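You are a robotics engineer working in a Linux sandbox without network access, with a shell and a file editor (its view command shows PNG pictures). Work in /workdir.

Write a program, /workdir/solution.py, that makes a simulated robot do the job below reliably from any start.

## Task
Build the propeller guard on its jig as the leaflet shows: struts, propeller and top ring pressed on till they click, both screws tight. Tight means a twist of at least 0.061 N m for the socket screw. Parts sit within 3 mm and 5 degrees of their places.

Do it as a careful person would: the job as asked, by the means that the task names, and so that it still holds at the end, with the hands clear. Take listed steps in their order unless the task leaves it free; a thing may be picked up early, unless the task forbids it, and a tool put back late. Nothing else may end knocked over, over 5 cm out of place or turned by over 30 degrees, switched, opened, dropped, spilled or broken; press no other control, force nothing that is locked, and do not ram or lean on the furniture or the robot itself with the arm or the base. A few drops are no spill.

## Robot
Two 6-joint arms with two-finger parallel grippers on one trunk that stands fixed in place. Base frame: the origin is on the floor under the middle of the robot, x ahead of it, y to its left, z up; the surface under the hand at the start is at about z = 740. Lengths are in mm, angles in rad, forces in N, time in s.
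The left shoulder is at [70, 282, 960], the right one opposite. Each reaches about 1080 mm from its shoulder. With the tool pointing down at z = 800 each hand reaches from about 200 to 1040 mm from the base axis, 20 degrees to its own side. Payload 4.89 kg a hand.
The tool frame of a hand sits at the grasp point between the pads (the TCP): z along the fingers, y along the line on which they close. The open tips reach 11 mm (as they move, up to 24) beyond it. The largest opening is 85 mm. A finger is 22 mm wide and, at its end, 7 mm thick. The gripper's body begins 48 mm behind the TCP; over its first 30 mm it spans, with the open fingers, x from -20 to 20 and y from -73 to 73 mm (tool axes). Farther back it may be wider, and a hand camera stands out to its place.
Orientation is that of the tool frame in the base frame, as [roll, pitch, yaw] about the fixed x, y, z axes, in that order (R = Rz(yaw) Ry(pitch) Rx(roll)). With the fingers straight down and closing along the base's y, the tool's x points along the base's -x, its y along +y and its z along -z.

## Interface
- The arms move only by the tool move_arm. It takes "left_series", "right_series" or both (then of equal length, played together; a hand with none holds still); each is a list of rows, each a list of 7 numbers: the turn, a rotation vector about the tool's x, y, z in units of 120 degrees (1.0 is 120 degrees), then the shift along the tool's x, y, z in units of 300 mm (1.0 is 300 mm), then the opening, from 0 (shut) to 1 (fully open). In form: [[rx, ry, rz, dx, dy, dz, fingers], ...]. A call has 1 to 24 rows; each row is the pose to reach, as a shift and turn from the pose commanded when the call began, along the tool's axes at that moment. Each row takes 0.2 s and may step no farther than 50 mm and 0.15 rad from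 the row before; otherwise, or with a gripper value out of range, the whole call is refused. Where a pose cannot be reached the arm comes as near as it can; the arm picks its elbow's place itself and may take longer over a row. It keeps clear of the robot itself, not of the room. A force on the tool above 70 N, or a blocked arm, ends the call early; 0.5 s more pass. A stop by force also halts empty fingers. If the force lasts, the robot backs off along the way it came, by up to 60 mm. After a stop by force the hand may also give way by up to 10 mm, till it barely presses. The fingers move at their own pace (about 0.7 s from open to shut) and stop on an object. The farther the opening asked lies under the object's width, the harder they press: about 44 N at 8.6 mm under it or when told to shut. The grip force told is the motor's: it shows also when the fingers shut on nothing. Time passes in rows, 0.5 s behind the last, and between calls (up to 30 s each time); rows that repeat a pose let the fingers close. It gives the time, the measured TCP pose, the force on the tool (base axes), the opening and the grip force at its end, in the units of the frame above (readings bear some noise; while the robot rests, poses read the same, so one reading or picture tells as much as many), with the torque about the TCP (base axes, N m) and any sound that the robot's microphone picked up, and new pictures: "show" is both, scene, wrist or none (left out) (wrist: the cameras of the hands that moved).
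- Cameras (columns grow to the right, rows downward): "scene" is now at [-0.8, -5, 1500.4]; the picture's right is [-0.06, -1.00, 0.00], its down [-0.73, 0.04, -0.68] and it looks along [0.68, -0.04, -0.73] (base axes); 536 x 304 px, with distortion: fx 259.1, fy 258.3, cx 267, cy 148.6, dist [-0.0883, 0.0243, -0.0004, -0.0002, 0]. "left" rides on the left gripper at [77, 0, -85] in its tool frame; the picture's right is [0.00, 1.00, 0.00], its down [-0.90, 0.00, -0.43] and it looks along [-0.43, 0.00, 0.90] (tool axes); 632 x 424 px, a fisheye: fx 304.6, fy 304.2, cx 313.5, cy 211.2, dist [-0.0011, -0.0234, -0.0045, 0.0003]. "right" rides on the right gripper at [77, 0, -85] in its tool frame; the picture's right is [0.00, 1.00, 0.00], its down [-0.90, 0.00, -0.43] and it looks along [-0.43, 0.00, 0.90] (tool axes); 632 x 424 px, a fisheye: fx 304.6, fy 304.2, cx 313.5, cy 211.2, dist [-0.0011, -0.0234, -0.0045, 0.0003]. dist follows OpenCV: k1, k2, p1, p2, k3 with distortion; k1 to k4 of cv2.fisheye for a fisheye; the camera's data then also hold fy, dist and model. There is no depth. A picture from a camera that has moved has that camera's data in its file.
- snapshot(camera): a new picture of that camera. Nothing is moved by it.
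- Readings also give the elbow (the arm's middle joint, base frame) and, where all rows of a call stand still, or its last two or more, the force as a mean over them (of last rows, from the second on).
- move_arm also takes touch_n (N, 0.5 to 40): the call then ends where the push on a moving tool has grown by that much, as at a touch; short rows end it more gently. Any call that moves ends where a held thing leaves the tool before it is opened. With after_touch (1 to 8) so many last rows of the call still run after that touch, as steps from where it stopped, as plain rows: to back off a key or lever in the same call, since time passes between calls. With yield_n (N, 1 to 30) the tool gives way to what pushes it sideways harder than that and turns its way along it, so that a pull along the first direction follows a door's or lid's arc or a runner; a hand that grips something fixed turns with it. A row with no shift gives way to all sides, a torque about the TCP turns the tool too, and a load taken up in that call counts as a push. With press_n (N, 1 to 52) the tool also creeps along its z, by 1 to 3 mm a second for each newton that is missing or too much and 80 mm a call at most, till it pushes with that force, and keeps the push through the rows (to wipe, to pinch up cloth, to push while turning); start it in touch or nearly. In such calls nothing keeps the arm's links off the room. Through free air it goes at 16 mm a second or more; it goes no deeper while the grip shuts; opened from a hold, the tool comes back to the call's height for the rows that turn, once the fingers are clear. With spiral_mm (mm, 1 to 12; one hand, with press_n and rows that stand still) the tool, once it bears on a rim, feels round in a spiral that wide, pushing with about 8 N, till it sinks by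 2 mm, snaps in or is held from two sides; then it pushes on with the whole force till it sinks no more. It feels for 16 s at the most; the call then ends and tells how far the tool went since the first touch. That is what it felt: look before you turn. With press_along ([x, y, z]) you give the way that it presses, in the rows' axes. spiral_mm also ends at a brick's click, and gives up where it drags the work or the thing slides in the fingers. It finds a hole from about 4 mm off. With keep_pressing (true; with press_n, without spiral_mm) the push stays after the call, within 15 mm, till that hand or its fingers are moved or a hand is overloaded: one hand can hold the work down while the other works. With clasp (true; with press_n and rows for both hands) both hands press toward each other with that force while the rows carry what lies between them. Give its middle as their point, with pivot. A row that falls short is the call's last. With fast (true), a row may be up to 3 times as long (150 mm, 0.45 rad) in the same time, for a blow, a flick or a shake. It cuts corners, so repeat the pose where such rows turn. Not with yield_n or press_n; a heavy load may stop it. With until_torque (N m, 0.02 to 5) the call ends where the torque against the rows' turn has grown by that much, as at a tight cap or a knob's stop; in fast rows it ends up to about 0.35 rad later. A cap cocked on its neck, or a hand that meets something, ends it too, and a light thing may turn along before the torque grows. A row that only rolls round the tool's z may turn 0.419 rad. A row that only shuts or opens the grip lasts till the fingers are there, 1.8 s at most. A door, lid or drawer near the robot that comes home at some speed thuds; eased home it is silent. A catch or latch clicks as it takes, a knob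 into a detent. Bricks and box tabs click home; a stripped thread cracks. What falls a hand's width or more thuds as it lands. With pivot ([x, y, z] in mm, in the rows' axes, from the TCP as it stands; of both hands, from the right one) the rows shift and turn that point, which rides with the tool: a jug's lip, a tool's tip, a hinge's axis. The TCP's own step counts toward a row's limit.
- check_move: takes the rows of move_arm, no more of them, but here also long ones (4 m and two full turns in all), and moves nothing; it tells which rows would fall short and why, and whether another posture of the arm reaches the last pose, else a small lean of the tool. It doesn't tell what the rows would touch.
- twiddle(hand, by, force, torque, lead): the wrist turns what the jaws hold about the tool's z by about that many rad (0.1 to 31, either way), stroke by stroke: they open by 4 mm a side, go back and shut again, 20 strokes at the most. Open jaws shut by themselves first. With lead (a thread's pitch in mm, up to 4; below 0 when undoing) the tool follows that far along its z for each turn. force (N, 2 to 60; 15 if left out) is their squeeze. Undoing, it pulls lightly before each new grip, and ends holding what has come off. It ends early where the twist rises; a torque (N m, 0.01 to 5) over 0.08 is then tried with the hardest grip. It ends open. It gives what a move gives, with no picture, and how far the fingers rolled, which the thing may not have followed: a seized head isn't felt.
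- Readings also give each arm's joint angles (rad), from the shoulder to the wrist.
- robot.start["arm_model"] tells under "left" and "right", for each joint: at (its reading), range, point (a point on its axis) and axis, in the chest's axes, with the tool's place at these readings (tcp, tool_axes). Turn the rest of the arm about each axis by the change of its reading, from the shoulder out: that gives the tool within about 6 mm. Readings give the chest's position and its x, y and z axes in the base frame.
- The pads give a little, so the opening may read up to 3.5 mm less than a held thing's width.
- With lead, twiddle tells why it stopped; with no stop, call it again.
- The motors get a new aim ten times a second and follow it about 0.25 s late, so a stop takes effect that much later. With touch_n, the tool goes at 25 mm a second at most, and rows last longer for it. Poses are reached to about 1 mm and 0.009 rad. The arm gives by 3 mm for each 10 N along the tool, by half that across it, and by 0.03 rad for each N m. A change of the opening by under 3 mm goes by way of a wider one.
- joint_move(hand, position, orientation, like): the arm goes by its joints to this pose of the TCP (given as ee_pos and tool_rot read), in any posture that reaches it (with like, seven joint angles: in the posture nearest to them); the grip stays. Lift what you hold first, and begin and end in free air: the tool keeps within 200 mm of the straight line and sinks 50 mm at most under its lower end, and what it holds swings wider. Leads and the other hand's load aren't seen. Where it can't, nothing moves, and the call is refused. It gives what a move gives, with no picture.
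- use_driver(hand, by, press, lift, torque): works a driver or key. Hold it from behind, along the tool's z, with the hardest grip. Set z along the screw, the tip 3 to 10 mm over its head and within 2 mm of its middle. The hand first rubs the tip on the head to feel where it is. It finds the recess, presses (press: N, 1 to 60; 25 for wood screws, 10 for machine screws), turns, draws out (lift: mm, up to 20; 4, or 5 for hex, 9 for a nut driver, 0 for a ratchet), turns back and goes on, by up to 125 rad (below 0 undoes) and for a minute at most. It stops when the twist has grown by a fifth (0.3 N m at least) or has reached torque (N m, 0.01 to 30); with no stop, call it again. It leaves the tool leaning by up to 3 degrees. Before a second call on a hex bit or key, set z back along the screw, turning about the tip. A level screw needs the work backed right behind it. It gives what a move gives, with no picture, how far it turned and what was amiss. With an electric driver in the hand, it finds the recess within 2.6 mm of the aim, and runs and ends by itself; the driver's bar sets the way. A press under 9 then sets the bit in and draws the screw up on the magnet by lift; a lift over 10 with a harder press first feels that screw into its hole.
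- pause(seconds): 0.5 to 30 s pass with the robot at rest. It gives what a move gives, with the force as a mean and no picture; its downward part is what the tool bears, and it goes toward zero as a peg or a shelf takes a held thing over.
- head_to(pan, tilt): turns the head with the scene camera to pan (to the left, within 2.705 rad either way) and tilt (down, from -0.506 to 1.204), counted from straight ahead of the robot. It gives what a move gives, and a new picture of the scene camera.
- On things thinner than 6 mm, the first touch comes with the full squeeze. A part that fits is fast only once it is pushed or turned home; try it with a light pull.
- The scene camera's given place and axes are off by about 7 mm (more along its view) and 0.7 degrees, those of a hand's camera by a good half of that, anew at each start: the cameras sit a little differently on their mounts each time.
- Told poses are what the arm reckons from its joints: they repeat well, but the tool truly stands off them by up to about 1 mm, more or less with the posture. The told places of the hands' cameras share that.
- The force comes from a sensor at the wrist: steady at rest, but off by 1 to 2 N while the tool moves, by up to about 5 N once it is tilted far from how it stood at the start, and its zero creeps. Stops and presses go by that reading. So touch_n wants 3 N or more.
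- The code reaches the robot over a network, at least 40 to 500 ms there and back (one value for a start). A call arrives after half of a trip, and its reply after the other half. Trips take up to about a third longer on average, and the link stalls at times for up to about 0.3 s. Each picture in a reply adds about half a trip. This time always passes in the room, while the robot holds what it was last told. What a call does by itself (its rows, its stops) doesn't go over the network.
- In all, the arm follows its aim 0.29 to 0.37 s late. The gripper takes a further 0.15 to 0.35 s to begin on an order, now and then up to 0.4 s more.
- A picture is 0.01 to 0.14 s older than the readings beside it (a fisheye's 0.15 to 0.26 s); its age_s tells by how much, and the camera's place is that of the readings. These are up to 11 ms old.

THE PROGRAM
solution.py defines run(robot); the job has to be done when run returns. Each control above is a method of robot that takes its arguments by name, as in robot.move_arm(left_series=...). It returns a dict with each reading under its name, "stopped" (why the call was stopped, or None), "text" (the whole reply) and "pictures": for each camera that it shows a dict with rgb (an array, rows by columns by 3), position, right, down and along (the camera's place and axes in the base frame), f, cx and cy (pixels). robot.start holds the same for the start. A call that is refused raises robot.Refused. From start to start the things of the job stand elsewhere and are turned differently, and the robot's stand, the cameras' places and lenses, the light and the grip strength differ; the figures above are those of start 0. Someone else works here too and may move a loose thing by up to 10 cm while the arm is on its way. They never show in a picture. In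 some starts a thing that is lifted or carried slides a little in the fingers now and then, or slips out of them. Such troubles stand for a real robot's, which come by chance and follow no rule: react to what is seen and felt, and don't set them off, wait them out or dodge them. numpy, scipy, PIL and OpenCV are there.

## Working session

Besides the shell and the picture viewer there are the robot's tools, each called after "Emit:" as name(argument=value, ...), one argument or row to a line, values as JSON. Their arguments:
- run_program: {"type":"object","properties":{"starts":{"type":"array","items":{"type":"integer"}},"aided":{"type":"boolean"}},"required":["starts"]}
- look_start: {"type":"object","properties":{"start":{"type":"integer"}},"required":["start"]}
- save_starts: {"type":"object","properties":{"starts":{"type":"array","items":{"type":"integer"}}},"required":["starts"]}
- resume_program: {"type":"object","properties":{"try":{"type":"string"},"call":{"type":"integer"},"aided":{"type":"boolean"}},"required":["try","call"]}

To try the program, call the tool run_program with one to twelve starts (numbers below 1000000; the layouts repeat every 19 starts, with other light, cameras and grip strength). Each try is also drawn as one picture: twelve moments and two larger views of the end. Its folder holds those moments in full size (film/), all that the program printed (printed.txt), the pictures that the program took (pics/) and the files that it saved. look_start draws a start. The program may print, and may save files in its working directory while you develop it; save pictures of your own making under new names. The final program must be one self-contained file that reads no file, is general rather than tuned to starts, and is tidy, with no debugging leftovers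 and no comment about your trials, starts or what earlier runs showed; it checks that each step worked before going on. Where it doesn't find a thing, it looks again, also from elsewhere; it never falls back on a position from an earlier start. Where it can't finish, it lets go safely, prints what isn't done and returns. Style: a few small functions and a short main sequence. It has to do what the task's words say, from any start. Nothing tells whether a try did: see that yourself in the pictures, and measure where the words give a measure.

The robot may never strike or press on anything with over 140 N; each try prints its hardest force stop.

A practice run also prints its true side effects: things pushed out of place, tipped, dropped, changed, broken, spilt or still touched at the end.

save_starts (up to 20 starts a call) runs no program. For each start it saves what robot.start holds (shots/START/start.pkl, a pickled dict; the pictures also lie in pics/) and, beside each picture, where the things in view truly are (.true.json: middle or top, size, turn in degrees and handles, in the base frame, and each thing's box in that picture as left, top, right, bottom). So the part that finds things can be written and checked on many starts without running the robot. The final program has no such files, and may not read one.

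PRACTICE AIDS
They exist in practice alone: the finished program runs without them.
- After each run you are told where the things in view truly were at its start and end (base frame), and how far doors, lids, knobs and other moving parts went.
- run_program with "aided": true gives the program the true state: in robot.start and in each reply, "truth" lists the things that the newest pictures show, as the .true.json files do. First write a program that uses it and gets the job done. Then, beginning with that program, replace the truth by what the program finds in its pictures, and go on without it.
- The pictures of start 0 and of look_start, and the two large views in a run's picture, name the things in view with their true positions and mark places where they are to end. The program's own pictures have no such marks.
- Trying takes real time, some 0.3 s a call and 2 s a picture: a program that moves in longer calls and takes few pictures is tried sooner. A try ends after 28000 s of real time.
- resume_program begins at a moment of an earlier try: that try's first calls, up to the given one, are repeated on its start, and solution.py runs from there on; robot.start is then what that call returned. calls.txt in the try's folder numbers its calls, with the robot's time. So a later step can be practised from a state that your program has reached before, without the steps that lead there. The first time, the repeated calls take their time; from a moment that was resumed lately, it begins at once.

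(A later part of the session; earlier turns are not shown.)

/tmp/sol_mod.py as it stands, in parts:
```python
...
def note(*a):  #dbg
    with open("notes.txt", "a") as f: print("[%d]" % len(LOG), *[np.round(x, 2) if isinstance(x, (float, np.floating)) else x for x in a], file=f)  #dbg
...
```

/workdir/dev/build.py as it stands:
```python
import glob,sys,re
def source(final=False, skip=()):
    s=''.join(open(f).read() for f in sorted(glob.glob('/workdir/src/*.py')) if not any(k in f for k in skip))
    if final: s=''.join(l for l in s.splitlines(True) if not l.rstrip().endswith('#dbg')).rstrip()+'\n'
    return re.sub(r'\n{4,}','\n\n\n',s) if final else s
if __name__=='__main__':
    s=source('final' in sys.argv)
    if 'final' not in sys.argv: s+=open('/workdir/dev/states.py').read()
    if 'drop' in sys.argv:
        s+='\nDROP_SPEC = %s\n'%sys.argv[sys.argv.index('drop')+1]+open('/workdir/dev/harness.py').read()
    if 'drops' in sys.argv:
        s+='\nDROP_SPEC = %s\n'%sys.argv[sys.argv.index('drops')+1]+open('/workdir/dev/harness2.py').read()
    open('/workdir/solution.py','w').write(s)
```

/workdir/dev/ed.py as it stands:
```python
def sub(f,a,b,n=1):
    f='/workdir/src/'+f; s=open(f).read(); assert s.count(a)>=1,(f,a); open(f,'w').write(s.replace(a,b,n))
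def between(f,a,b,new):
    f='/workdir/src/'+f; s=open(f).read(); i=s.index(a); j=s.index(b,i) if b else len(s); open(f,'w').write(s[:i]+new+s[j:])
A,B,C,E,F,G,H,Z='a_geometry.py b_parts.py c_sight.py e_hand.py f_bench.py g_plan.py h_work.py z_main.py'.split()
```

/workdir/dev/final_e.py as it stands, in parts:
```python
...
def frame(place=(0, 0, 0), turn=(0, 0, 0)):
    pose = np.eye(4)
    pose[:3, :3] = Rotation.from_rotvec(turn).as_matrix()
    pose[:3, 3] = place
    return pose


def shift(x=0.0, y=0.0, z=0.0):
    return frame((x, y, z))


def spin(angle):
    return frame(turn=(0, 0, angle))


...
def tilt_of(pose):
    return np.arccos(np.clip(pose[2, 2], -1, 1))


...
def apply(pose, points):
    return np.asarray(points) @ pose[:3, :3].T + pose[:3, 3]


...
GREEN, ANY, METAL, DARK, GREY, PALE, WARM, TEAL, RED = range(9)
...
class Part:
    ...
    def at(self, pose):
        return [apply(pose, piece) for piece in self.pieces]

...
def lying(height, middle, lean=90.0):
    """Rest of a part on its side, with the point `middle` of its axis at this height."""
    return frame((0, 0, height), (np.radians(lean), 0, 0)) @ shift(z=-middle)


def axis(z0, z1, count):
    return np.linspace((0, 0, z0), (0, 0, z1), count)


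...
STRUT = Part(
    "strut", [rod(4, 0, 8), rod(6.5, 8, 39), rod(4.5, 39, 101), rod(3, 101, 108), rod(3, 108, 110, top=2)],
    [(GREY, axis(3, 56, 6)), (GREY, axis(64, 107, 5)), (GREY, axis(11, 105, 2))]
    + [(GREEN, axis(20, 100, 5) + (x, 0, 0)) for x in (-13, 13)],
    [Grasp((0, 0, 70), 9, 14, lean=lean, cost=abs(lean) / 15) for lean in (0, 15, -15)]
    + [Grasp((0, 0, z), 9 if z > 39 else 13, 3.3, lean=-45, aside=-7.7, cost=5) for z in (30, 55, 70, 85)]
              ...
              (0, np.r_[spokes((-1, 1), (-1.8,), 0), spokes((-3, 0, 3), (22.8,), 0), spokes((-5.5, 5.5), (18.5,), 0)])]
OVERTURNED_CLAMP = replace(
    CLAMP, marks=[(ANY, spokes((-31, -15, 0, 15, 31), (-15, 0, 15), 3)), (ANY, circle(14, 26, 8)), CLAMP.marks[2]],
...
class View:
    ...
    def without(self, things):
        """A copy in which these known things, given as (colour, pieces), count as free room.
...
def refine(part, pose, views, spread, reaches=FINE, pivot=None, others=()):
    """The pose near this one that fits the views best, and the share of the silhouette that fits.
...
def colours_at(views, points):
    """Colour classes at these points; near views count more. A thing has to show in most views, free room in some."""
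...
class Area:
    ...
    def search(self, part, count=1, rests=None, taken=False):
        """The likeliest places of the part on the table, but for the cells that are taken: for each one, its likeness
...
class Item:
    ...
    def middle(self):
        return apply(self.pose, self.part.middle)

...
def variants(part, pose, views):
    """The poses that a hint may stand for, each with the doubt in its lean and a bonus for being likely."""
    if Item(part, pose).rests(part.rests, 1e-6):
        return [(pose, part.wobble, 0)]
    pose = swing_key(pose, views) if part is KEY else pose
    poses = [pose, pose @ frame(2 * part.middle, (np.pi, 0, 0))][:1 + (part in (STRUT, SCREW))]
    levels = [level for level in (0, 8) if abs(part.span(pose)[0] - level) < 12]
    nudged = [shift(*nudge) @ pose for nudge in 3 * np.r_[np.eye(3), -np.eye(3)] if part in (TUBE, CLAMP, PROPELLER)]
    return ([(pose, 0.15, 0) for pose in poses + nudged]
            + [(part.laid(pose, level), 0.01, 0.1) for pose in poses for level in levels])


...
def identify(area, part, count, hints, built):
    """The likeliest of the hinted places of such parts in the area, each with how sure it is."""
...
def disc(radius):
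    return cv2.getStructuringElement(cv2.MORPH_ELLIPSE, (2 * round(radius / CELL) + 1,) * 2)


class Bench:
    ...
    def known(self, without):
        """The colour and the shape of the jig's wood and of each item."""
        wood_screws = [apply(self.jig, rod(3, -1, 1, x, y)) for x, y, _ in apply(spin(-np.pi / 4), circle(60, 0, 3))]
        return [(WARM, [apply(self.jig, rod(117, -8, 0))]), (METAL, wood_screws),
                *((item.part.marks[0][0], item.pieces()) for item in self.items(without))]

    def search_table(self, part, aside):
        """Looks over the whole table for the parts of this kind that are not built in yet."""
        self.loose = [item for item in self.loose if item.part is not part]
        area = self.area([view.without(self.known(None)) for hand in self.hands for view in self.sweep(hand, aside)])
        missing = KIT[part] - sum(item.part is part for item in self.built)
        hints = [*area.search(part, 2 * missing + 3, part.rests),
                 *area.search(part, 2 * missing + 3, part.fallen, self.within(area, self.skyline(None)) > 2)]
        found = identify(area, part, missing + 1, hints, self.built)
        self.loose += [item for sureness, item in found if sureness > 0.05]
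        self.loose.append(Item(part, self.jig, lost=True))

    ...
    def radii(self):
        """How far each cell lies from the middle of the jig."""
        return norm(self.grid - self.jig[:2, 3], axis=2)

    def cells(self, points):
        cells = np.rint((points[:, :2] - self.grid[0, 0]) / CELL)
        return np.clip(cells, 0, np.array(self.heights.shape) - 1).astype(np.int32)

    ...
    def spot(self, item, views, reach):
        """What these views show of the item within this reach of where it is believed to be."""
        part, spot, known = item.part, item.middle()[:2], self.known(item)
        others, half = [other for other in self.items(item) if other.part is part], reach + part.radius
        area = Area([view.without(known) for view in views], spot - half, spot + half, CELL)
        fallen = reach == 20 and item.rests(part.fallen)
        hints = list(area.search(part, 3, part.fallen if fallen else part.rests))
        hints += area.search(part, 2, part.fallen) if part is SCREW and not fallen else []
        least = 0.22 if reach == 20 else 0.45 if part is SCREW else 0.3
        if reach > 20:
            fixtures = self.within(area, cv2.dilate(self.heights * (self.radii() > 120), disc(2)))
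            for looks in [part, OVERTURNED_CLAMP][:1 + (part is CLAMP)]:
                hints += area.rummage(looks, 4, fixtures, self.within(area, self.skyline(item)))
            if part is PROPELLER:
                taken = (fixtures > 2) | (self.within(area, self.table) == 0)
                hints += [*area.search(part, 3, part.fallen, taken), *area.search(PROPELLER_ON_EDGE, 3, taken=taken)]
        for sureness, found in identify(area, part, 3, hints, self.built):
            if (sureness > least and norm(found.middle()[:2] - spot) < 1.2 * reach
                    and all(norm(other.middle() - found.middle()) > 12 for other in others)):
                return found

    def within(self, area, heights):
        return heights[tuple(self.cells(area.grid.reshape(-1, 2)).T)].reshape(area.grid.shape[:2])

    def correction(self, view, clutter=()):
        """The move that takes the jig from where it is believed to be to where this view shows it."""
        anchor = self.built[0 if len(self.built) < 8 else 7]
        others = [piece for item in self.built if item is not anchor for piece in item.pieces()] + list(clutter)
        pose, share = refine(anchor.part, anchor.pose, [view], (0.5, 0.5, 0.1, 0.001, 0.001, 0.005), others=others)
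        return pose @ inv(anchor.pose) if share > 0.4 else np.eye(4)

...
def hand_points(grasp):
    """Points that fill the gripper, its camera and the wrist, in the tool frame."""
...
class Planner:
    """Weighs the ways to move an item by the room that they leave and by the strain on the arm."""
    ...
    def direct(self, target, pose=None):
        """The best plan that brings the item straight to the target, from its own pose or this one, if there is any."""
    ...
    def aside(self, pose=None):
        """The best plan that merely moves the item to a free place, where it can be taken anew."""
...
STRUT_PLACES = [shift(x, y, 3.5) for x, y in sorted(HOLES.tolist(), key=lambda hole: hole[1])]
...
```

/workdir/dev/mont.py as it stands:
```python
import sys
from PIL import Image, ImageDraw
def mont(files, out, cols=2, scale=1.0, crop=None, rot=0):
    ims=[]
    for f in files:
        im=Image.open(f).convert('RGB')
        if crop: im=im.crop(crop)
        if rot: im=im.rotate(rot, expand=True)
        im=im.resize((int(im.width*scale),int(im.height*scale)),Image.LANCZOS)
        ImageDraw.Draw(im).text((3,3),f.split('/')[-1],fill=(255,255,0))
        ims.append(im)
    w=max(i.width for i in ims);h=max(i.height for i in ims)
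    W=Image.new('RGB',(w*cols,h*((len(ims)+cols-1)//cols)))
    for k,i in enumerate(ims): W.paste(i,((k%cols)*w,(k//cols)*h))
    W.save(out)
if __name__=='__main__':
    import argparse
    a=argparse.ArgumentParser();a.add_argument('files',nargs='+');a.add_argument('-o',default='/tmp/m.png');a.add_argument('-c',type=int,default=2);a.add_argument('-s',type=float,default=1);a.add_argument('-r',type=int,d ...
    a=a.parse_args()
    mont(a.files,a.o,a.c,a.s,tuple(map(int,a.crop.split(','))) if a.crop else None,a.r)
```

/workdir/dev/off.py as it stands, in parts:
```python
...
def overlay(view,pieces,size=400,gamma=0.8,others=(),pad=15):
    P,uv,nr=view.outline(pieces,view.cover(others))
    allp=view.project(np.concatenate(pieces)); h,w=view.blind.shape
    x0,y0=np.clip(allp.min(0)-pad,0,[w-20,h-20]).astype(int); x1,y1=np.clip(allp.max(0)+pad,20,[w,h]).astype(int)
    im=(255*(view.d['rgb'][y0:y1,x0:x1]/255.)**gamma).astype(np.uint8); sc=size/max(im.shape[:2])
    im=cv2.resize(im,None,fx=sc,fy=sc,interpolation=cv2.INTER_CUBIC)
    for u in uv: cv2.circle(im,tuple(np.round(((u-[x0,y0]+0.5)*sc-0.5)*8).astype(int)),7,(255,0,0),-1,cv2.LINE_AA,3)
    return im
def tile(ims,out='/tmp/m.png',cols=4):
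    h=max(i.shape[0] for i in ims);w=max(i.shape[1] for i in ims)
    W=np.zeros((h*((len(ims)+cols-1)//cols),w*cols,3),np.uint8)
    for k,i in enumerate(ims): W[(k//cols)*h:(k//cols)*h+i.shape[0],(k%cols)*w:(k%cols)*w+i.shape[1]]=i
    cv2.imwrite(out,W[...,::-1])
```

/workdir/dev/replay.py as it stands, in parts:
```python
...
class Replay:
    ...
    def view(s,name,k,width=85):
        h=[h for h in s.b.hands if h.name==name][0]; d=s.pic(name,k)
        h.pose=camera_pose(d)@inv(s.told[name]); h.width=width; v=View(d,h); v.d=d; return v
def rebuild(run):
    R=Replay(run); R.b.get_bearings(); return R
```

```bash
cd /workdir/runs/059_start1092/pics; ls | grep png | tail -75 | tr '\n' ' '; tail -3 ../calls.txt; L=$(ls | grep png | tail -62 | head -16); python /workdir/dev/mont.py $L -c 4 -s 0.55; cp /tmp/m.png /tmp/m1.png; cd ../../059_start1093/pics;  ls | grep png | tail -60 | tr '\n' ' '; L=$(ls | grep png | tail -8); python /workdir/dev/mont.py $L -c 4 -s 0.6
```

```text
244_left.png 245_left.png 251_right.png 252_right.png 253_right.png 254_right.png 255_right.png 256_right.png 257_right.png 258_right.png 262_right.png 263_right.png 266_right.png 268_right.png 272_right.png 273_right.png 276_right.png 277_right.png 280_right.png 283_right.png 286_right.png 305_right.png 306_right.png 311_right.png 321_right.png 331_right.png 332_right.png 338_left.png 339_left.png 340_left.png 341_left.png 342_left.png 343_left.png 344_left.png 345_left.png 351_right.png 352_right.png 353_right.png 354_right.png 355_right.png 356_right.png 357_right.png 358_right.png 362_right.png 363_right.png 366_right.png 368_right.png 371_right.png 372_right.png 376_right.png 378_right.png 381_right.png 382_right.png 385_right.png 387_right.png 395_left.png 396_left.png 397_left.png 398_left.png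 399_left.png 400_left.png 401_left.png 402_left.png 407_right.png 408_right.png 409_right.png 410_right.png 412_right.png 413_right.png 414_right.png 415_right.png 418_right.png 419_right.png 422_right.png 424_right.png 377 1165.9 s move_arm
378 1167.5 s move_arm
379 1168.6 s move_arm
431_left.png 441_left.png 450_left.png 451_left.png 454_left.png 455_left.png 456_left.png 457_left.png 458_left.png 459_left.png 460_left.png 461_left.png 467_right.png 468_right.png 469_right.png 470_right.png 471_right.png 472_right.png 473_right.png 474_right.png 477_right.png 478_right.png 481_right.png 484_right.png 487_right.png 488_right.png 491_right.png 493_right.png 496_right.png 497_right.png 501_right.png 503_right.png 510_left.png 511_left.png 512_left.png 513_left.png 514_left.png 515_left.png 516_left.png 517_left.png 523_right.png 524_right.png 525_right.png 526_right.png 527_right.png 528_right.png 529_right.png 530_right.png 533_right.png 534_right.png 537_right.png 539_right.png 543_right.png 544_right.png 547_right.png 549_right.png 552_right.png 553_right.png 556_right.png 558_right.png 
```

Emit:
save_starts(
  starts=[1092,1093],
)

```text
shots/1092: start.pkl, pics/000_scene.true.json, pics/000_right.true.json, pics/000_left.true.json
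shots/1093: start.pkl, pics/000_scene.true.json, pics/000_right.true.json, pics/000_left.true.json
```

View /tmp/m1.png

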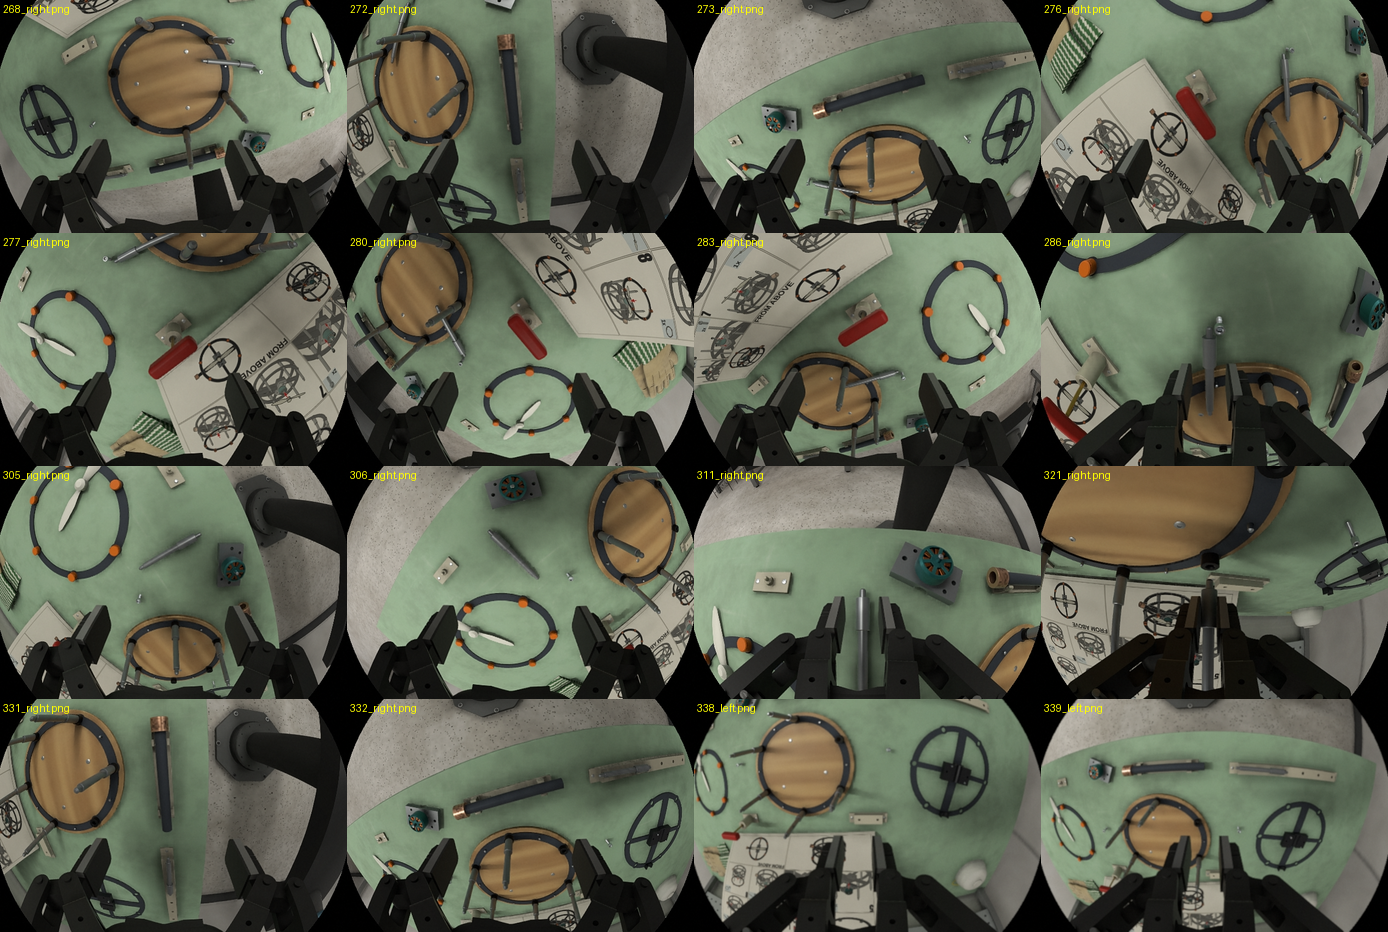

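View /tmp/m.png

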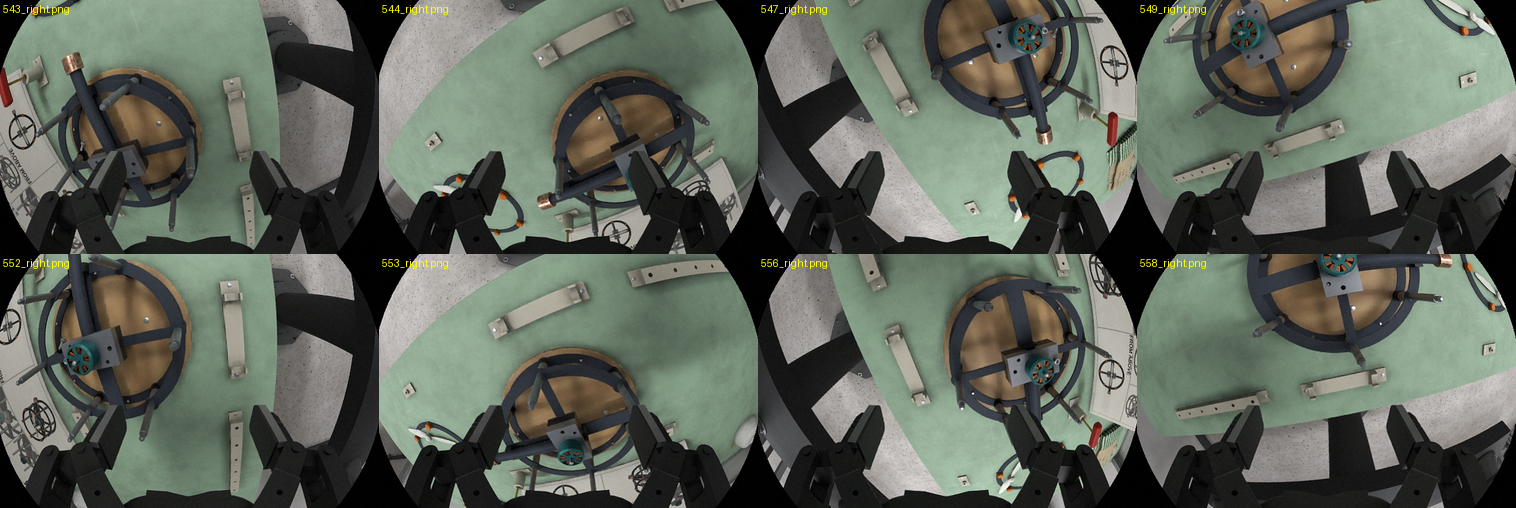

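```bash
cd /workdir/dev && python build.py >/dev/null; cat > /tmp/x.py <<'E'
from replay import *
import pickle
R=rebuild('059_start1092'); b=R.b
b.loose=[i for i in b.loose if i.part is not STRUT]
print([ (i.part.name,i.middle().round()) for i in b.loose])
j=b.cells(np.array([[493,y,0] for y in range(160,430,15)])); print(b.heights[tuple(j.T)])
j=b.cells(np.array([[x,204,0] for x in range(475,515,2)])); print(b.heights[tuple(j.T)])
vs=[R.view('left',k,20) for k in range(338,346)]+[R.view('right',k) for k in range(351,359)]
area=b.area([v.without(b.known(None)) for v in vs])
for h in (17,21,25):
  for rests in ([lying(h,55,91.5)],):
    hs=list(area.search(STRUT,3,rests)); print(h,[(round(s,2),apply(p[0],STRUT.middle).round()) for s,p in hs])
    print('   ',[(round(s,2),i.middle().round(),np.degrees(tilt_of(i.pose)).round()) for s,i in identify(area,STRUT,3,hs,b.built)])
pose=shift(492,219,762)@spin(0)@frame(turn=(np.pi/2,0,0))@shift(z=-55)
for sgn in (1,-1):
  pose=shift(492,219,762)@frame(turn=(sgn*np.pi/2,0,0))@shift(z=-55)
  for c,p in STRUT.marks: print(c,colours_at(area.views,apply(pose,p))[:,c].mean().round(2),end='; ')
  print(colours_at(area.views,apply(pose,axis(3,107,12))).mean(0).round(2), colours_at(area.views,apply(pose,axis(130,200,12)*(1,1,1))).mean(0).round(2))
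  p,s=refine(STRUT,pose,vs[1:4],(3,3,3,.1,.1,.1)); print(s,apply(p,STRUT.middle))
tile([overlay(v,STRUT.at(pose),pad=50) for v in vs[1:5]])
print([k for k in sorted(os.listdir(R.dir)) if k.endswith('png')][28:110])
E
time python - < /tmp/x.py; python build.py final
```

```text
[('middle ring', array([673., 339., 748.])), ('tube', array([486.,  21., 760.])), ('motor clamp', array([ 479., -143.,  761.])), ('hex key', array([ 783., -171.,  796.])), ('propeller', array([ 613., -377.,  748.])), ('top ring', array([ 668., -345.,  747.])), ('screw', array([ 638., -166.,  750.])), ('screw', array([633., 181., 751.]))]
[7.12 7.12 7.12 7.12 7.17 7.17 7.17 7.2  7.2  7.07 7.07 7.07 7.07 7.21 7.21 7.09 7.09 7.09]
[0.   0.   0.   0.   7.12 7.12 7.12 7.12 7.12 7.12 7.12 7.12 7.12 7.12 0.   0.   0.   0.   0.   0.  ]
17 [(np.float32(0.49), array([490., 225., 757.])), (np.float32(0.38), array([474.,   7., 757.])), (np.float32(0.37), array([492., 267., 757.]))]
    [(np.float64(0.12), array([490., 220., 764.]), np.float64(87.0)), (np.float64(0.06), array([479.,   6., 746.]), np.float64(91.0)), (np.float64(0.06), array([495., 266., 761.]), np.float64(84.0))]
21 [(np.float32(0.5), array([490., 221., 761.])), (np.float32(0.4), array([490., 247., 761.])), (np.float32(0.38), array([490., 191., 761.]))]
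    [(np.float64(0.15), array([492., 219., 762.]), np.float64(94.0)), (np.float64(0.07), array([492., 248., 764.]), np.float64(75.0)), (np.float64(0.05), array([490., 193., 764.]), np.float64(92.0))]
25 [(np.float32(0.53), array([488., 223., 765.])), (np.float32(0.4), array([488., 197., 765.])), (np.float32(0.37), array([490., 249., 765.]))]
    [(np.float64(0.21), array([492., 220., 764.]), np.float64(91.0)), (np.float64(0.06), array([494., 250., 761.]), np.float64(85.0)), (np.float64(0.05), array([486., 200., 754.]), np.float64(91.0))]
4 0.61; 4 0.31; 4 0.66; 0 0.39; 0 0.95; [0.   1.   1.   0.19 0.48 0.43 0.   0.   0.  ] [1.   0.04 0.04 0.07 0.   0.   0.   0.   0.  ]
0.7355405125012968 [491.79 218.9  762.63]
4 0.33; 4 0.64; 4 0.71; 0 0.47; 0 0.95; [0.   1.   1.   0.19 0.48 0.43 0.   0.   0.  ] [0.   1.   1.   0.04 0.06 0.83 0.   0.   0.  ]
0.5201357466063349 [492.48 220.29 764.81]
['059_right.png', '060_right.png', '064_right.png', '065_right.png', '069_right.png', '084_right.png', '085_right.png', '089_right.png', '092_right.png', '096_right.png', '097_right.png', '101_right.png', '103_right.png', '107_right.png', '108_right.png', '111_right.png', '124_right.png', '131_right.png', '132_right.png', '135_right.png', '152_left.png', '153_left.png', '156_left.png', '159_left.png', '162_left.png', '163_left.png', '167_left.png', '178_left.png', '188_left.png', '189_left.png', '192_left.png', '203_left.png', '213_left.png', '214_left.png', '217_left.png', '228_left.png', '238_left.png', '239_left.png', '240_left.png', '241_left.png', '242_left.png', '243_left.png', '244_left.png', '245_left.png', '251_right.png', '252_right.png', '253_right.png', '254_right.png', '255_right.png', '256_right.png', '257_right.png', '258_right.png', '262_right.png', '263_right.png', '266_right.png',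 '268_right.png', '272_right.png', '273_right.png', '276_right.png', '277_right.png', '280_right.png', '283_right.png', '286_right.png', '305_right.png', '306_right.png', '311_right.png', '321_right.png', '331_right.png', '332_right.png', '338_left.png', '339_left.png', '340_left.png', '341_left.png', '342_left.png', '343_left.png', '344_left.png', '345_left.png', '351_right.png', '352_right.png', '353_right.png', '354_right.png', '355_right.png']
real	0m57.514s
user	1m24.587s
sys	0m0.832s
```

View /tmp/m.png

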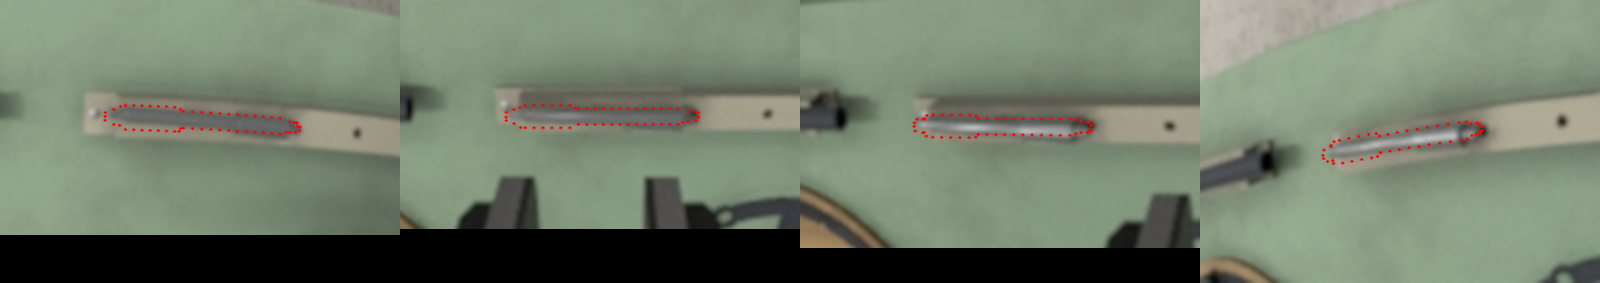

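```bash
cd /workdir/dev && cat > /tmp/e.py <<'E'
from ed import *
sub(B,"OVERTURNED_CLAMP = replace(","""STRUT_ON_RACK = replace(
    STRUT, rests=[lying(22, 55, 91.5)],
    marks=STRUT.marks[:3] + [(GREEN, axis(20, 100, 5) + (x, 0, 0)) for x in (-21, 21)])
OVERTURNED_CLAMP = replace(""")
sub(F,"""        found = identify(area, part, missing + 1, hints, self.built)
""","""        hints += area.search(STRUT_ON_RACK, 2, taken=self.fixtures(area) == 0) if part is STRUT else []
        found = identify(area, part, missing + 1, hints, self.built)
""")
sub(F,"""            fixtures = self.within(area, cv2.dilate(self.heights * (self.radii() > 120), disc(2)))
""","""            fixtures = self.fixtures(area)
            hints += area.search(STRUT_ON_RACK, 1, taken=fixtures == 0) if part is STRUT else []
""")
sub(F,"""    def correction(self""","""    def fixtures(self, area):
        \"\"\"Heights of the racks and holders in the area.\"\"\"
        return self.within(area, cv2.dilate(self.heights * (self.radii() > 120), disc(2)))

    def correction(self""")
E
python - < /tmp/e.py; python build.py >/dev/null; cat > /tmp/x.py <<'E'
from replay import *
R=rebuild('059_start1092'); b=R.b
st=sorted([i for i in b.loose if i.part is STRUT],key=lambda i:i.middle()[1])
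for side,ks in (('right',(96,97,101,103)),('left',(152,153,156,159)),('left',(338,339,340,341))):
    vs=[R.view(side,k) for k in ks]; print(side,ks,vs[0].tool[:3,3].round())
    b.loose=[i for i in b.loose if i.part is not STRUT]+(st[2:] if ks[0]<200 else [])
    it=Item(STRUT,shift(493,190,770),lost=True); b.loose.append(it)
    f=b.spot(it,vs,130); print('  ',f and (f.middle().round(1),np.degrees(tilt_of(f.pose)).round(),f.pose[:3,2].round(2)))
if f:
    it.pose,it.lost=f.pose,False; b.last_grasp=None
    p=Planner(b,it).direct(b.jig@STRUT_PLACES[-1]); print(p and (p.cost,p.hand.name,p.grasp.point,p.grasp.lean,apply(p.pick,hand_points(p.grasp))[:,2].min()))
    p=Planner(b,it).aside(); print(p and (p.cost,p.hand.name,p.grasp.point,p.grasp.lean,apply(p.pick,hand_points(p.grasp))[:,2].min()))
b.loose=[i for i in b.loose if i.part is not STRUT]
vs=[R.view('left',k,20) for k in range(338,346)]+[R.view('right',k) for k in range(351,359)]
area=b.area([v.without(b.known(None)) for v in vs])
hs=list(area.search(STRUT_ON_RACK,2,taken=b.fixtures(area)==0)); print([(round(s,2),apply(p[0],STRUT.middle).round()) for s,p in hs])
print([(round(s,2),i.middle().round(),np.degrees(tilt_of(i.pose)).round()) for s,i in identify(area,STRUT,3,hs,b.built)])
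E
time python - < /tmp/x.py; python build.py final
```

```text
right (96, 97, 101, 103) [713. -86. 932.]
   None
left (152, 153, 156, 159) [493. 273. 931.]
   None
left (338, 339, 340, 341) [693. 131. 998.]
   (array([491.5, 219.5, 763.5]), np.float64(92.0), array([-0.02, -1.  , -0.03]))
(np.float64(9.876855719573324), 'left', (0, 0, 85), -45, np.float64(757.9516030088877))
(np.float64(0.2117706271901767), 'right', (0, 0, 52), 90, np.float64(760.7326655203909))
[(np.float32(0.81), array([488., 219., 762.])), (np.float32(0.63), array([488., 245., 762.]))]
[(np.float64(0.54), array([492., 219., 763.]), np.float64(93.0)), (np.float64(0.17), array([491., 250., 766.]), np.float64(96.0))]
real	1m9.794s
user	1m35.528s
sys	0m0.685s
```

```bash
cd /workdir/dev && python build.py >/dev/null; cat > /tmp/x.py <<'E'
from replay import *
R=rebuild('059_start1092'); b=R.b
st=sorted([i for i in b.loose if i.part is STRUT],key=lambda i:i.middle()[1])
vs=[R.view('left',k) for k in (152,153,156,159)]
b.loose=[i for i in b.loose if i.part is not STRUT]+st[3:]
it=Item(STRUT,shift(493,272,760),lost=True); b.loose.append(it)
import sol_mod
old=sol_mod.identify
def idf(area,part,count,hints,built):
    print([(round(float(s),2),apply(p[0],STRUT.middle).round()) for s,p in hints]); r=old(area,part,count,hints,built); print([(round(s,2),i.middle().round(),np.degrees(tilt_of(i.pose)).round()) for s,i in r]); return r
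sol_mod.identify=idf
f=b.spot(it,vs,130); print('  ',f and (f.middle().round(1),np.degrees(tilt_of(f.pose)).round(),f.pose[:3,2].round(2)))
E
time python - < /tmp/x.py; python build.py final; cd ..; awk 'length>120' solution.py; grep -c "dbg\|note(" solution.py; python -c "import solution"
```

```text
[(0.48, array([484., 369., 802.])), (0.28, array([482., 405., 802.])), (0.24, array([490., 331., 802.])), (0.71, array([496., 229., 762.])), (0.79, array([478., 363., 854.])), (0.76, array([481., 369., 839.])), (0.75, array([504., 383., 756.])), (0.74, array([486., 368., 823.]))]
[(np.float64(0.26), array([495., 221., 776.]), np.float64(84.0)), (np.float64(0.19), array([501., 377., 746.]), np.float64(91.0)), (np.float64(0.13), array([488., 370., 810.]), np.float64(163.0))]
   None
0
real	0m53.413s
user	1m18.429s
sys	0m0.731s
```

```bash
cd /workdir/dev && cat > /tmp/e.py <<'E'
from ed import *
sub(F,"levels = [level for level in (0, 8) if","levels = [level for level in (0, 8, 16)[:2 + (part is STRUT)] if")
sub(F,"""    return ([(pose, 0.15, 0) for pose in poses + nudged]
""","""    return ([(pose, 0.15, 0) for pose in poses + nudged]
""")
sub(F,"hints += area.search(STRUT_ON_RACK, 1, taken=fixtures == 0)","hints += area.search(STRUT_ON_RACK, 2, taken=fixtures == 0)")
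E
python - < /tmp/e.py; python build.py >/dev/null; cat >> /tmp/x.py <<'E'
pose=shift(492,219,762.3)@frame(turn=(np.pi/2,0,0))@shift(z=-55)
for dy in (0,3,6,10):
    p,s=refine(STRUT,shift(2,dy)@pose,vs,(3,3,.3,.01,.01,.1)); print(dy,s,apply(p,STRUT.middle))
tile([overlay(v,STRUT.at(pose),pad=50) for v in vs])
E
python - < /tmp/x.py; python build.py final
```

```text
[(0.48, array([484., 369., 802.])), (0.28, array([482., 405., 802.])), (0.24, array([490., 331., 802.])), (0.71, array([496., 229., 762.])), (0.64, array([496., 377., 762.])), (0.79, array([478., 363., 854.])), (0.76, array([481., 369., 839.])), (0.75, array([504., 383., 756.])), (0.74, array([486., 368., 823.]))]
[(np.float64(0.31), array([492., 219., 762.]), np.float64(92.0)), (np.float64(0.19), array([501., 377., 746.]), np.float64(91.0)), (np.float64(0.13), array([488., 370., 810.]), np.float64(163.0))]
   (array([492.3, 218.9, 761.9]), np.float64(92.0), array([-0.02, -1.  , -0.03]))
0 0.5845300066119384 [492.24 218.52 762.12]
3 0.5674316749341919 [492.29 219.09 762.07]
6 0.5903790146994865 [492.35 220.54 762.15]
10 0.4943479972662982 [492.41 225.86 762.26]
```

View /tmp/m.png

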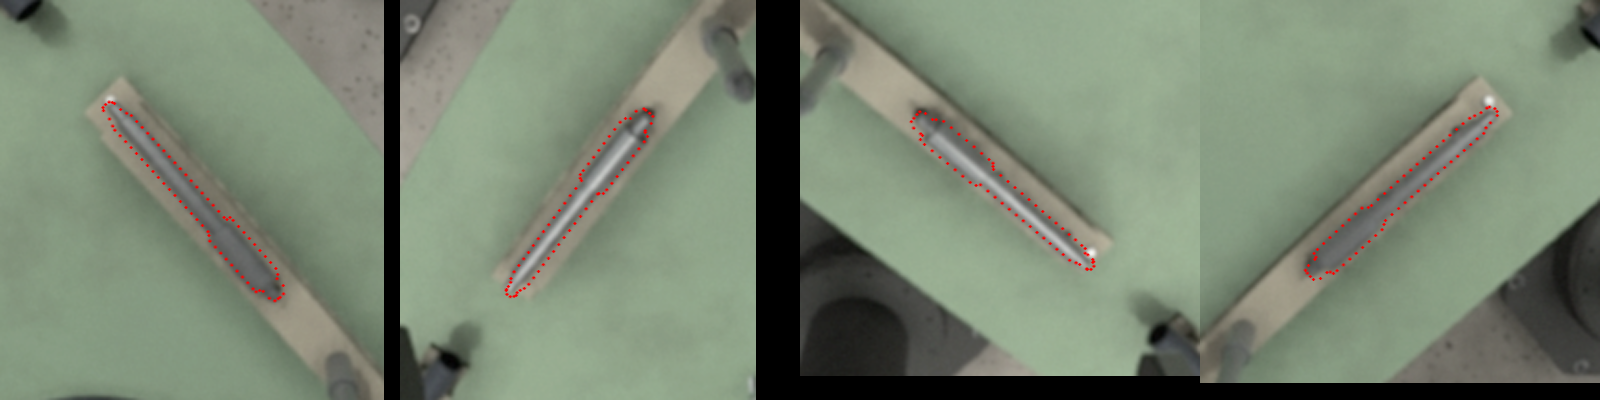

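```bash
cd /workdir && awk 'length>120' solution.py; grep -c "dbg\|note(" solution.py; python -c "import solution" && cp solution.py dev/final_f.py; diff dev/final_e.py solution.py
```

```text
0
298a299,301
> STRUT_ON_RACK = replace(
>     STRUT, rests=[lying(22, 55, 91.5)],
>     marks=STRUT.marks[:3] + [(GREEN, axis(20, 100, 5) + (x, 0, 0)) for x in (-21, 21)])
885c888
<     levels = [level for level in (0, 8) if abs(part.span(pose)[0] - level) < 12]
---
>     levels = [level for level in (0, 8, 16)[:2 + (part is STRUT)] if abs(part.span(pose)[0] - level) < 12]
1017a1021
>         hints += area.search(STRUT_ON_RACK, 2, taken=self.fixtures(area) == 0) if part is STRUT else []
1118c1122,1123
<             fixtures = self.within(area, cv2.dilate(self.heights * (self.radii() > 120), disc(2)))
---
>             fixtures = self.fixtures(area)
>             hints += area.search(STRUT_ON_RACK, 2, taken=fixtures == 0) if part is STRUT else []
1130a1136,1139
> 
>     def fixtures(self, area):
>         """Heights of the racks and holders in the area."""
>         return self.within(area, cv2.dilate(self.heights * (self.radii() > 120), disc(2)))
```

Emit:
run_program(
  starts=[1095,1096,1097,1098,1099,1100],
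)

```text
start 1095: the program ran to its end; ended at 1710 s after 601 calls; force stops 0; side effects: none; picture: runs/061_start1095/film.png
truly, at the start (base frame, mm): spoked middle ring middle [829.0, 393.0, 751.0], turned -102.0 degrees; carbon arm tube middle [587.0, 70.0, 760.0], turned -90.0 degrees; motor clamp middle [583.0, -97.0, 761.0], turned 90.0 degrees; guard strut middle [593.0, 458.0, 802.0], turned -90.0 degrees; guard strut middle [593.0, 412.0, 802.0], turned -90.0 degrees; guard strut middle [593.0, 367.0, 802.0], turned -90.0 degrees; guard strut middle [593.0, 322.0, 802.0], turned -90.0 degrees; guard strut middle [593.0, 277.0, 802.0], turned -90.0 degrees; guard strut middle [593.0, 232.0, 802.0], turned -90.0 degrees; socket screw middle [545.0, 215.0, 750.0], turned 104.0 degrees; white propeller middle [813.0, -317.0, 751.0], turned -26.0 degrees; top guard ring middle [725.0, -274.0, 747.0], turned -73.0 degrees; lower guard ring middle [763.0, 50.0, 754.0], turned -90.0 degrees; red hex key middle [885.0, -122.0, 797.0], turned -90.0 degrees
truly, at the end (base frame, mm): spoked middle ring middle [763.0, 51.0, 802.0], turned -90.0 degrees; carbon arm tube middle [763.0, -15.0, 805.0], turned -90.0 degrees; motor clamp middle [763.0, 51.0, 827.0], turned 90.0 degrees; guard strut middle [712.0, 138.0, 807.0], turned -125.0 degrees; guard strut middle [813.0, 138.0, 807.0], turned -100.0 degrees; guard strut middle [662.0, 50.0, 807.0], turned -125.0 degrees; guard strut middle [864.0, 50.0, 807.0], turned -116.0 degrees; guard strut middle [712.0, -37.0, 807.0], turned -110.0 degrees; guard strut middle [813.0, -37.0, 807.0], turned -116.0 degrees; socket screw middle [734.0, 51.0, 812.0], turned -169.0 degrees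; socket screw middle [792.0, 51.0, 812.0], turned 68.0 degrees; white propeller middle [763.0, 51.0, 848.0], turned -90.0 degrees; top guard ring middle [763.0, 50.0, 859.0], turned -30.0 degrees
Trying again: the motor clamp is not where it was

start 1096: the program ran to its end; ended at 1588 s after 557 calls; force stops 0; side effects: none; picture: runs/061_start1096/film.png
truly, at the start (base frame, mm): spoked middle ring middle [743.0, 304.0, 751.0], turned 89.0 degrees; carbon arm tube middle [520.0, -73.0, 750.0], turned -89.0 degrees; motor clamp middle [480.0, -256.0, 761.0], turned -17.0 degrees; guard strut middle [493.0, 358.0, 802.0], turned -90.0 degrees; guard strut middle [493.0, 312.0, 802.0], turned -90.0 degrees; guard strut middle [493.0, 267.0, 802.0], turned -90.0 degrees; guard strut middle [493.0, 222.0, 802.0], turned -90.0 degrees; guard strut middle [493.0, 177.0, 802.0], turned -90.0 degrees; guard strut middle [493.0, 132.0, 802.0], turned -90.0 degrees; socket screw middle [829.0, 103.0, 750.0], turned 164.0 degrees; socket screw middle [743.0, 90.0, 750.0], turned -112.0 degrees; white propeller middle [575.0, -511.0, 748.0], turned 24.0 degrees; top guard ring middle [699.0, -417.0, 747.0], turned 96.0 degrees; red hex key middle [785.0, -222.0, 797.0], turned -90.0 degrees; lower guard ring middle [663.0, -50.0, 754.0], turned -90.0 degrees; leaflet middle [968.0, -103.0, 873.0], turned -91.0 degrees
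truly, at the end (base frame, mm): spoked middle ring middle [662.0, -50.0, 802.0], turned -90.0 degrees; carbon arm tube middle [662.0, -116.0, 805.0], turned -90.0 degrees; motor clamp middle [662.0, -50.0, 827.0], turned -90.0 degrees; guard strut middle [612.0, 37.0, 807.0], turned -130.0 degrees; guard strut middle [713.0, 37.0, 807.0], turned -121.0 degrees; guard strut middle [562.0, -50.0, 807.0], turned -117.0 degrees; guard strut middle [764.0, -50.0, 807.0], turned -121.0 degrees; guard strut middle [612.0, -138.0, 807.0], turned -116.0 degrees; guard strut middle [713.0, -138.0, 807.0], turned -123.0 degrees; socket screw middle [633.0, -50.0, 812.0], turned 122.0 degrees; socket screw middle [691.0, -50.0, 812.0], turned -154.0 degrees; white propeller middle [662.0, -50.0, 848.0], turned 90.0 degrees; top guard ring middle [663.0, -50.0, 859.0], turned 150.0 degrees
Trying again: the motor clamp is not where it was

start 1097: the program ran to its end; ended at 1394 s after 558 calls; force stops 0; side effects: none; picture: runs/061_start1097/film.png
truly, at the start (base frame, mm): spoked middle ring middle [809.0, 385.0, 751.0], turned -74.0 degrees; carbon arm tube middle [587.0, 20.0, 760.0], turned -90.0 degrees; motor clamp middle [595.0, -151.0, 761.0], turned -98.0 degrees; guard strut middle [593.0, 408.0, 802.0], turned -90.0 degrees; guard strut middle [593.0, 362.0, 802.0], turned -90.0 degrees; guard strut middle [593.0, 317.0, 802.0], turned -90.0 degrees; guard strut middle [593.0, 272.0, 802.0], turned -90.0 degrees; guard strut middle [593.0, 227.0, 802.0], turned -90.0 degrees; guard strut middle [593.0, 182.0, 802.0], turned -90.0 degrees; socket screw middle [810.0, 226.0, 750.0], turned 73.0 degrees; socket screw middle [913.0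, -64.0, 750.0], turned 37.0 degrees; white propeller middle [743.0, -259.0, 749.0], turned 27.0 degrees; top guard ring middle [735.0, -329.0, 747.0], turned -103.0 degrees; lower guard ring middle [763.0, 0.0, 754.0], turned -90.0 degrees; red hex key middle [885.0, -172.0, 797.0], turned -90.0 degrees
truly, at the end (base frame, mm): spoked middle ring middle [764.0, 0.0, 802.0], turned -90.0 degrees; carbon arm tube middle [764.0, -66.0, 805.0], turned -90.0 degrees; motor clamp middle [763.0, 0.0, 827.0], turned -90.0 degrees; guard strut middle [713.0, 87.0, 807.0], turned -119.0 degrees; guard strut middle [814.0, 87.0, 807.0], turned -124.0 degrees; guard strut middle [662.0, 0.0, 807.0], turned -126.0 degrees; guard strut middle [864.0, 0.0, 807.0], turned -121.0 degrees; guard strut middle [713.0, -88.0, 807.0], turned -122.0 degrees; guard strut middle [814.0, -88.0, 807.0], turned -110.0 degrees; socket screw middle [735.0, 0.0, 812.0], turned 40.0 degrees; socket screw middle [793.0, 0.0, 812.0], turned 37.0 degrees; white propeller middle [763.0, 0.0, 848.0], turned 90.0 degrees; top guard ring middle [763.0, 0.0, 859.0], turned -90.0 degrees

start 1098: the program ran to its end; ended at 1435 s after 536 calls; force stops 0; side effects: none; picture: runs/061_start1098/film.png
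truly, at the start (base frame, mm): spoked middle ring middle [661.0, 158.0, 751.0], turned 92.0 degrees; carbon arm tube middle [460.0, -89.0, 750.0], turned -90.0 degrees; motor clamp middle [475.0, -363.0, 761.0], turned -178.0 degrees; guard strut middle [493.0, 258.0, 802.0], turned -90.0 degrees; guard strut middle [493.0, 213.0, 802.0], turned -90.0 degrees; guard strut middle [493.0, 168.0, 802.0], turned -90.0 degrees; guard strut middle [493.0, 123.0, 802.0], turned -90.0 degrees; guard strut middle [493.0, 78.0, 802.0], turned -90.0 degrees; guard strut middle [493.0, 33.0, 802.0], turned -90.0 degrees; socket screw middle [539.0, -5.0, 750.0], turned -175.0 degrees; socket screw middle [732.0, -6.0, 750.0], turned 77.0 degrees; white propeller middle [603.0, -411.0, 748.0], turned 47.0 degrees; top guard ring middle [714.0, -505.0, 747.0], turned 0.0 degrees; red hex key middle [785.0, -322.0, 797.0], turned -90.0 degrees; lower guard ring middle [663.0, -150.0, 754.0], turned -90.0 degrees; leaflet middle [979.0, -163.0, 873.0], turned -101.0 degrees
truly, at the end (base frame, mm): spoked middle ring middle [663.0, -149.0, 802.0], turned -90.0 degrees; carbon arm tube middle [663.0, -215.0, 805.0], turned -90.0 degrees; motor clamp middle [663.0, -149.0, 827.0], turned -90.0 degrees; guard strut middle [612.0, -62.0, 807.0], turned -110.0 degrees; guard strut middle [713.0, -62.0, 807.0], turned -118.0 degrees; guard strut middle [562.0, -149.0, 807.0], turned -122.0 degrees; guard strut middle [764.0, -149.0, 807.0], turned -124.0 degrees; guard strut middle [612.0, -237.0, 807.0], turned -128.0 degrees; guard strut middle [713.0, -237.0, 807.0], turned -118.0 degrees; socket screw middle [634.0, -149.0, 812.0], turned 151.0 degrees; socket screw middle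 [692.0, -149.0, 812.0], turned 24.0 degrees; white propeller middle [663.0, -149.0, 848.0], turned 90.0 degrees; top guard ring middle [663.0, -149.0, 859.0], turned 30.0 degrees

start 1099: the program ran to its end; ended at 2477 s after 810 calls; force stops 0; side effects: none; picture: runs/061_start1099/film.png
truly, at the start (base frame, mm): spoked middle ring middle [775.0, 234.0, 751.0], turned 121.0 degrees; carbon arm tube middle [533.0, -142.0, 750.0], turned -88.0 degrees; motor clamp middle [572.0, -587.0, 761.0], turned -16.0 degrees; guard strut middle [593.0, 258.0, 802.0], turned -90.0 degrees; guard strut middle [593.0, 212.0, 802.0], turned -90.0 degrees; guard strut middle [593.0, 167.0, 802.0], turned -90.0 degrees; guard strut middle [593.0, 122.0, 802.0], turned -90.0 degrees; guard strut middle [593.0, 77.0, 802.0], turned -90.0 degrees; guard strut middle [593.0, 32.0, 802.0], turned -90.0 degrees; socket screw middle [826.0, 32.0, 750.0], turned 27.0 degrees; socket screw middle [719.0, 43.0, 750.0], turned 61.0 degrees; white propeller middle [740.0, -328.0, 754.0], turned -164.0 degrees; top guard ring middle [746.0, -396.0, 747.0], turned -87.0 degrees; red hex key middle [885.0, -322.0, 797.0], turned -90.0 degrees; lower guard ring middle [763.0, -150.0, 754.0], turned -90.0 degrees; leaflet middle [1077.0, -77.0, 873.0], turned -102.0 degrees
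truly, at the end (base frame, mm): spoked middle ring middle [762.0, -149.0, 802.0], turned -90.0 degrees; carbon arm tube middle [762.0, -217.0, 805.0], turned -90.0 degrees; motor clamp middle [762.0, -149.0, 827.0], turned 90.0 degrees; guard strut middle [712.0, -62.0, 807.0], turned -115.0 degrees; guard strut middle [813.0, -62.0, 807.0], turned -116.0 degrees; guard strut middle [662.0, -150.0, 807.0], turned -111.0 degrees; guard strut middle [864.0, -150.0, 807.0], turned -120.0 degrees; guard strut middle [712.0, -237.0, 807.0], turned -124.0 degrees; guard strut middle [813.0, -237.0, 807.0], turned -85.0 degrees; socket screw middle [791.0, -150.0, 815.0], turned 97.0 degrees; socket screw middle [721.0, -371.0, 750.0], turned 106.0 degrees; white propeller middle [703.0, -609.0, 748.0], turned 180.0 degrees; top guard ring middle [748.0, -399.0, 747.0], turned -88.0 degrees
Trying again: stopped in row 8 (right hand): the held thing left the tool; the commanded pose is now the measured one
Trying again: stopped in row 6 (right hand): the held thing left the tool; the commanded pose is now the measured one
Trying again: the screw has slipped out
Trying again: the screw does not go in
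Trying again: the screw does not go in
Trying again: the screw does not go in
Trying again: the screw does not go in
Giving up, as too many mishaps. Not done: fit the screw, fit the screw, tighten the screw, tighten the screw, put the key back, fit the propeller, fit the top ring, press the top ring on

start 1100: the program ran to its end; ended at 1368 s after 492 calls; force stops 0; side effects: none; picture: runs/061_start1100/film.png
truly, at the start (base frame, mm): spoked middle ring middle [772.0, 295.0, 751.0], turned 4.0 degrees; carbon arm tube middle [706.0, 108.0, 750.0], turned -11.0 degrees; motor clamp middle [536.0, -284.0, 761.0], turned 143.0 degrees; guard strut middle [543.0, 308.0, 802.0], turned -90.0 degrees; guard strut middle [543.0, 262.0, 802.0], turned -90.0 degrees; guard strut middle [543.0, 217.0, 802.0], turned -90.0 degrees; guard strut middle [543.0, 172.0, 802.0], turned -90.0 degrees; guard strut middle [543.0, 127.0, 802.0], turned -90.0 degrees; guard strut middle [543.0, 82.0, 802.0], turned -90.0 degrees; socket screw middle [751.0, 60.0, 750.0], turned 8.0 degrees; white propeller middle [704.0, -483.0, 753.0], turned 58.0 degrees; top guard ring middle [730.0, -454.0, 747.0], turned -95.0 degrees; lower guard ring middle [713.0, -100.0, 754.0], turned -90.0 degrees; red hex key middle [835.0, -272.0, 797.0], turned -90.0 degrees
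truly, at the end (base frame, mm): spoked middle ring middle [714.0, -99.0, 802.0], turned -90.0 degrees; carbon arm tube middle [714.0, -166.0, 805.0], turned -90.0 degrees; motor clamp middle [713.0, -99.0, 827.0], turned 90.0 degrees; guard strut middle [663.0, -12.0, 807.0], turned -116.0 degrees; guard strut middle [764.0, -12.0, 807.0], turned -120.0 degrees; guard strut middle [612.0, -100.0, 807.0], turned -118.0 degrees; guard strut middle [814.0, -100.0, 807.0], turned -118.0 degrees; guard strut middle [663.0, -187.0, 807.0], turned -116.0 degrees; guard strut middle [764.0, -187.0, 807.0], turned -126.0 degrees; socket screw middle [743.0, -99.0, 812.0], turned -65.0 degrees; socket screw middle [685.0, -99.0, 812.0], turned -159.0 degrees; white propeller middle [713.0, -99.0, 848.0], turned 90.0 degrees; top guard ring middle [713.0, -100.0, 859.0], turned -90.0 degrees
```

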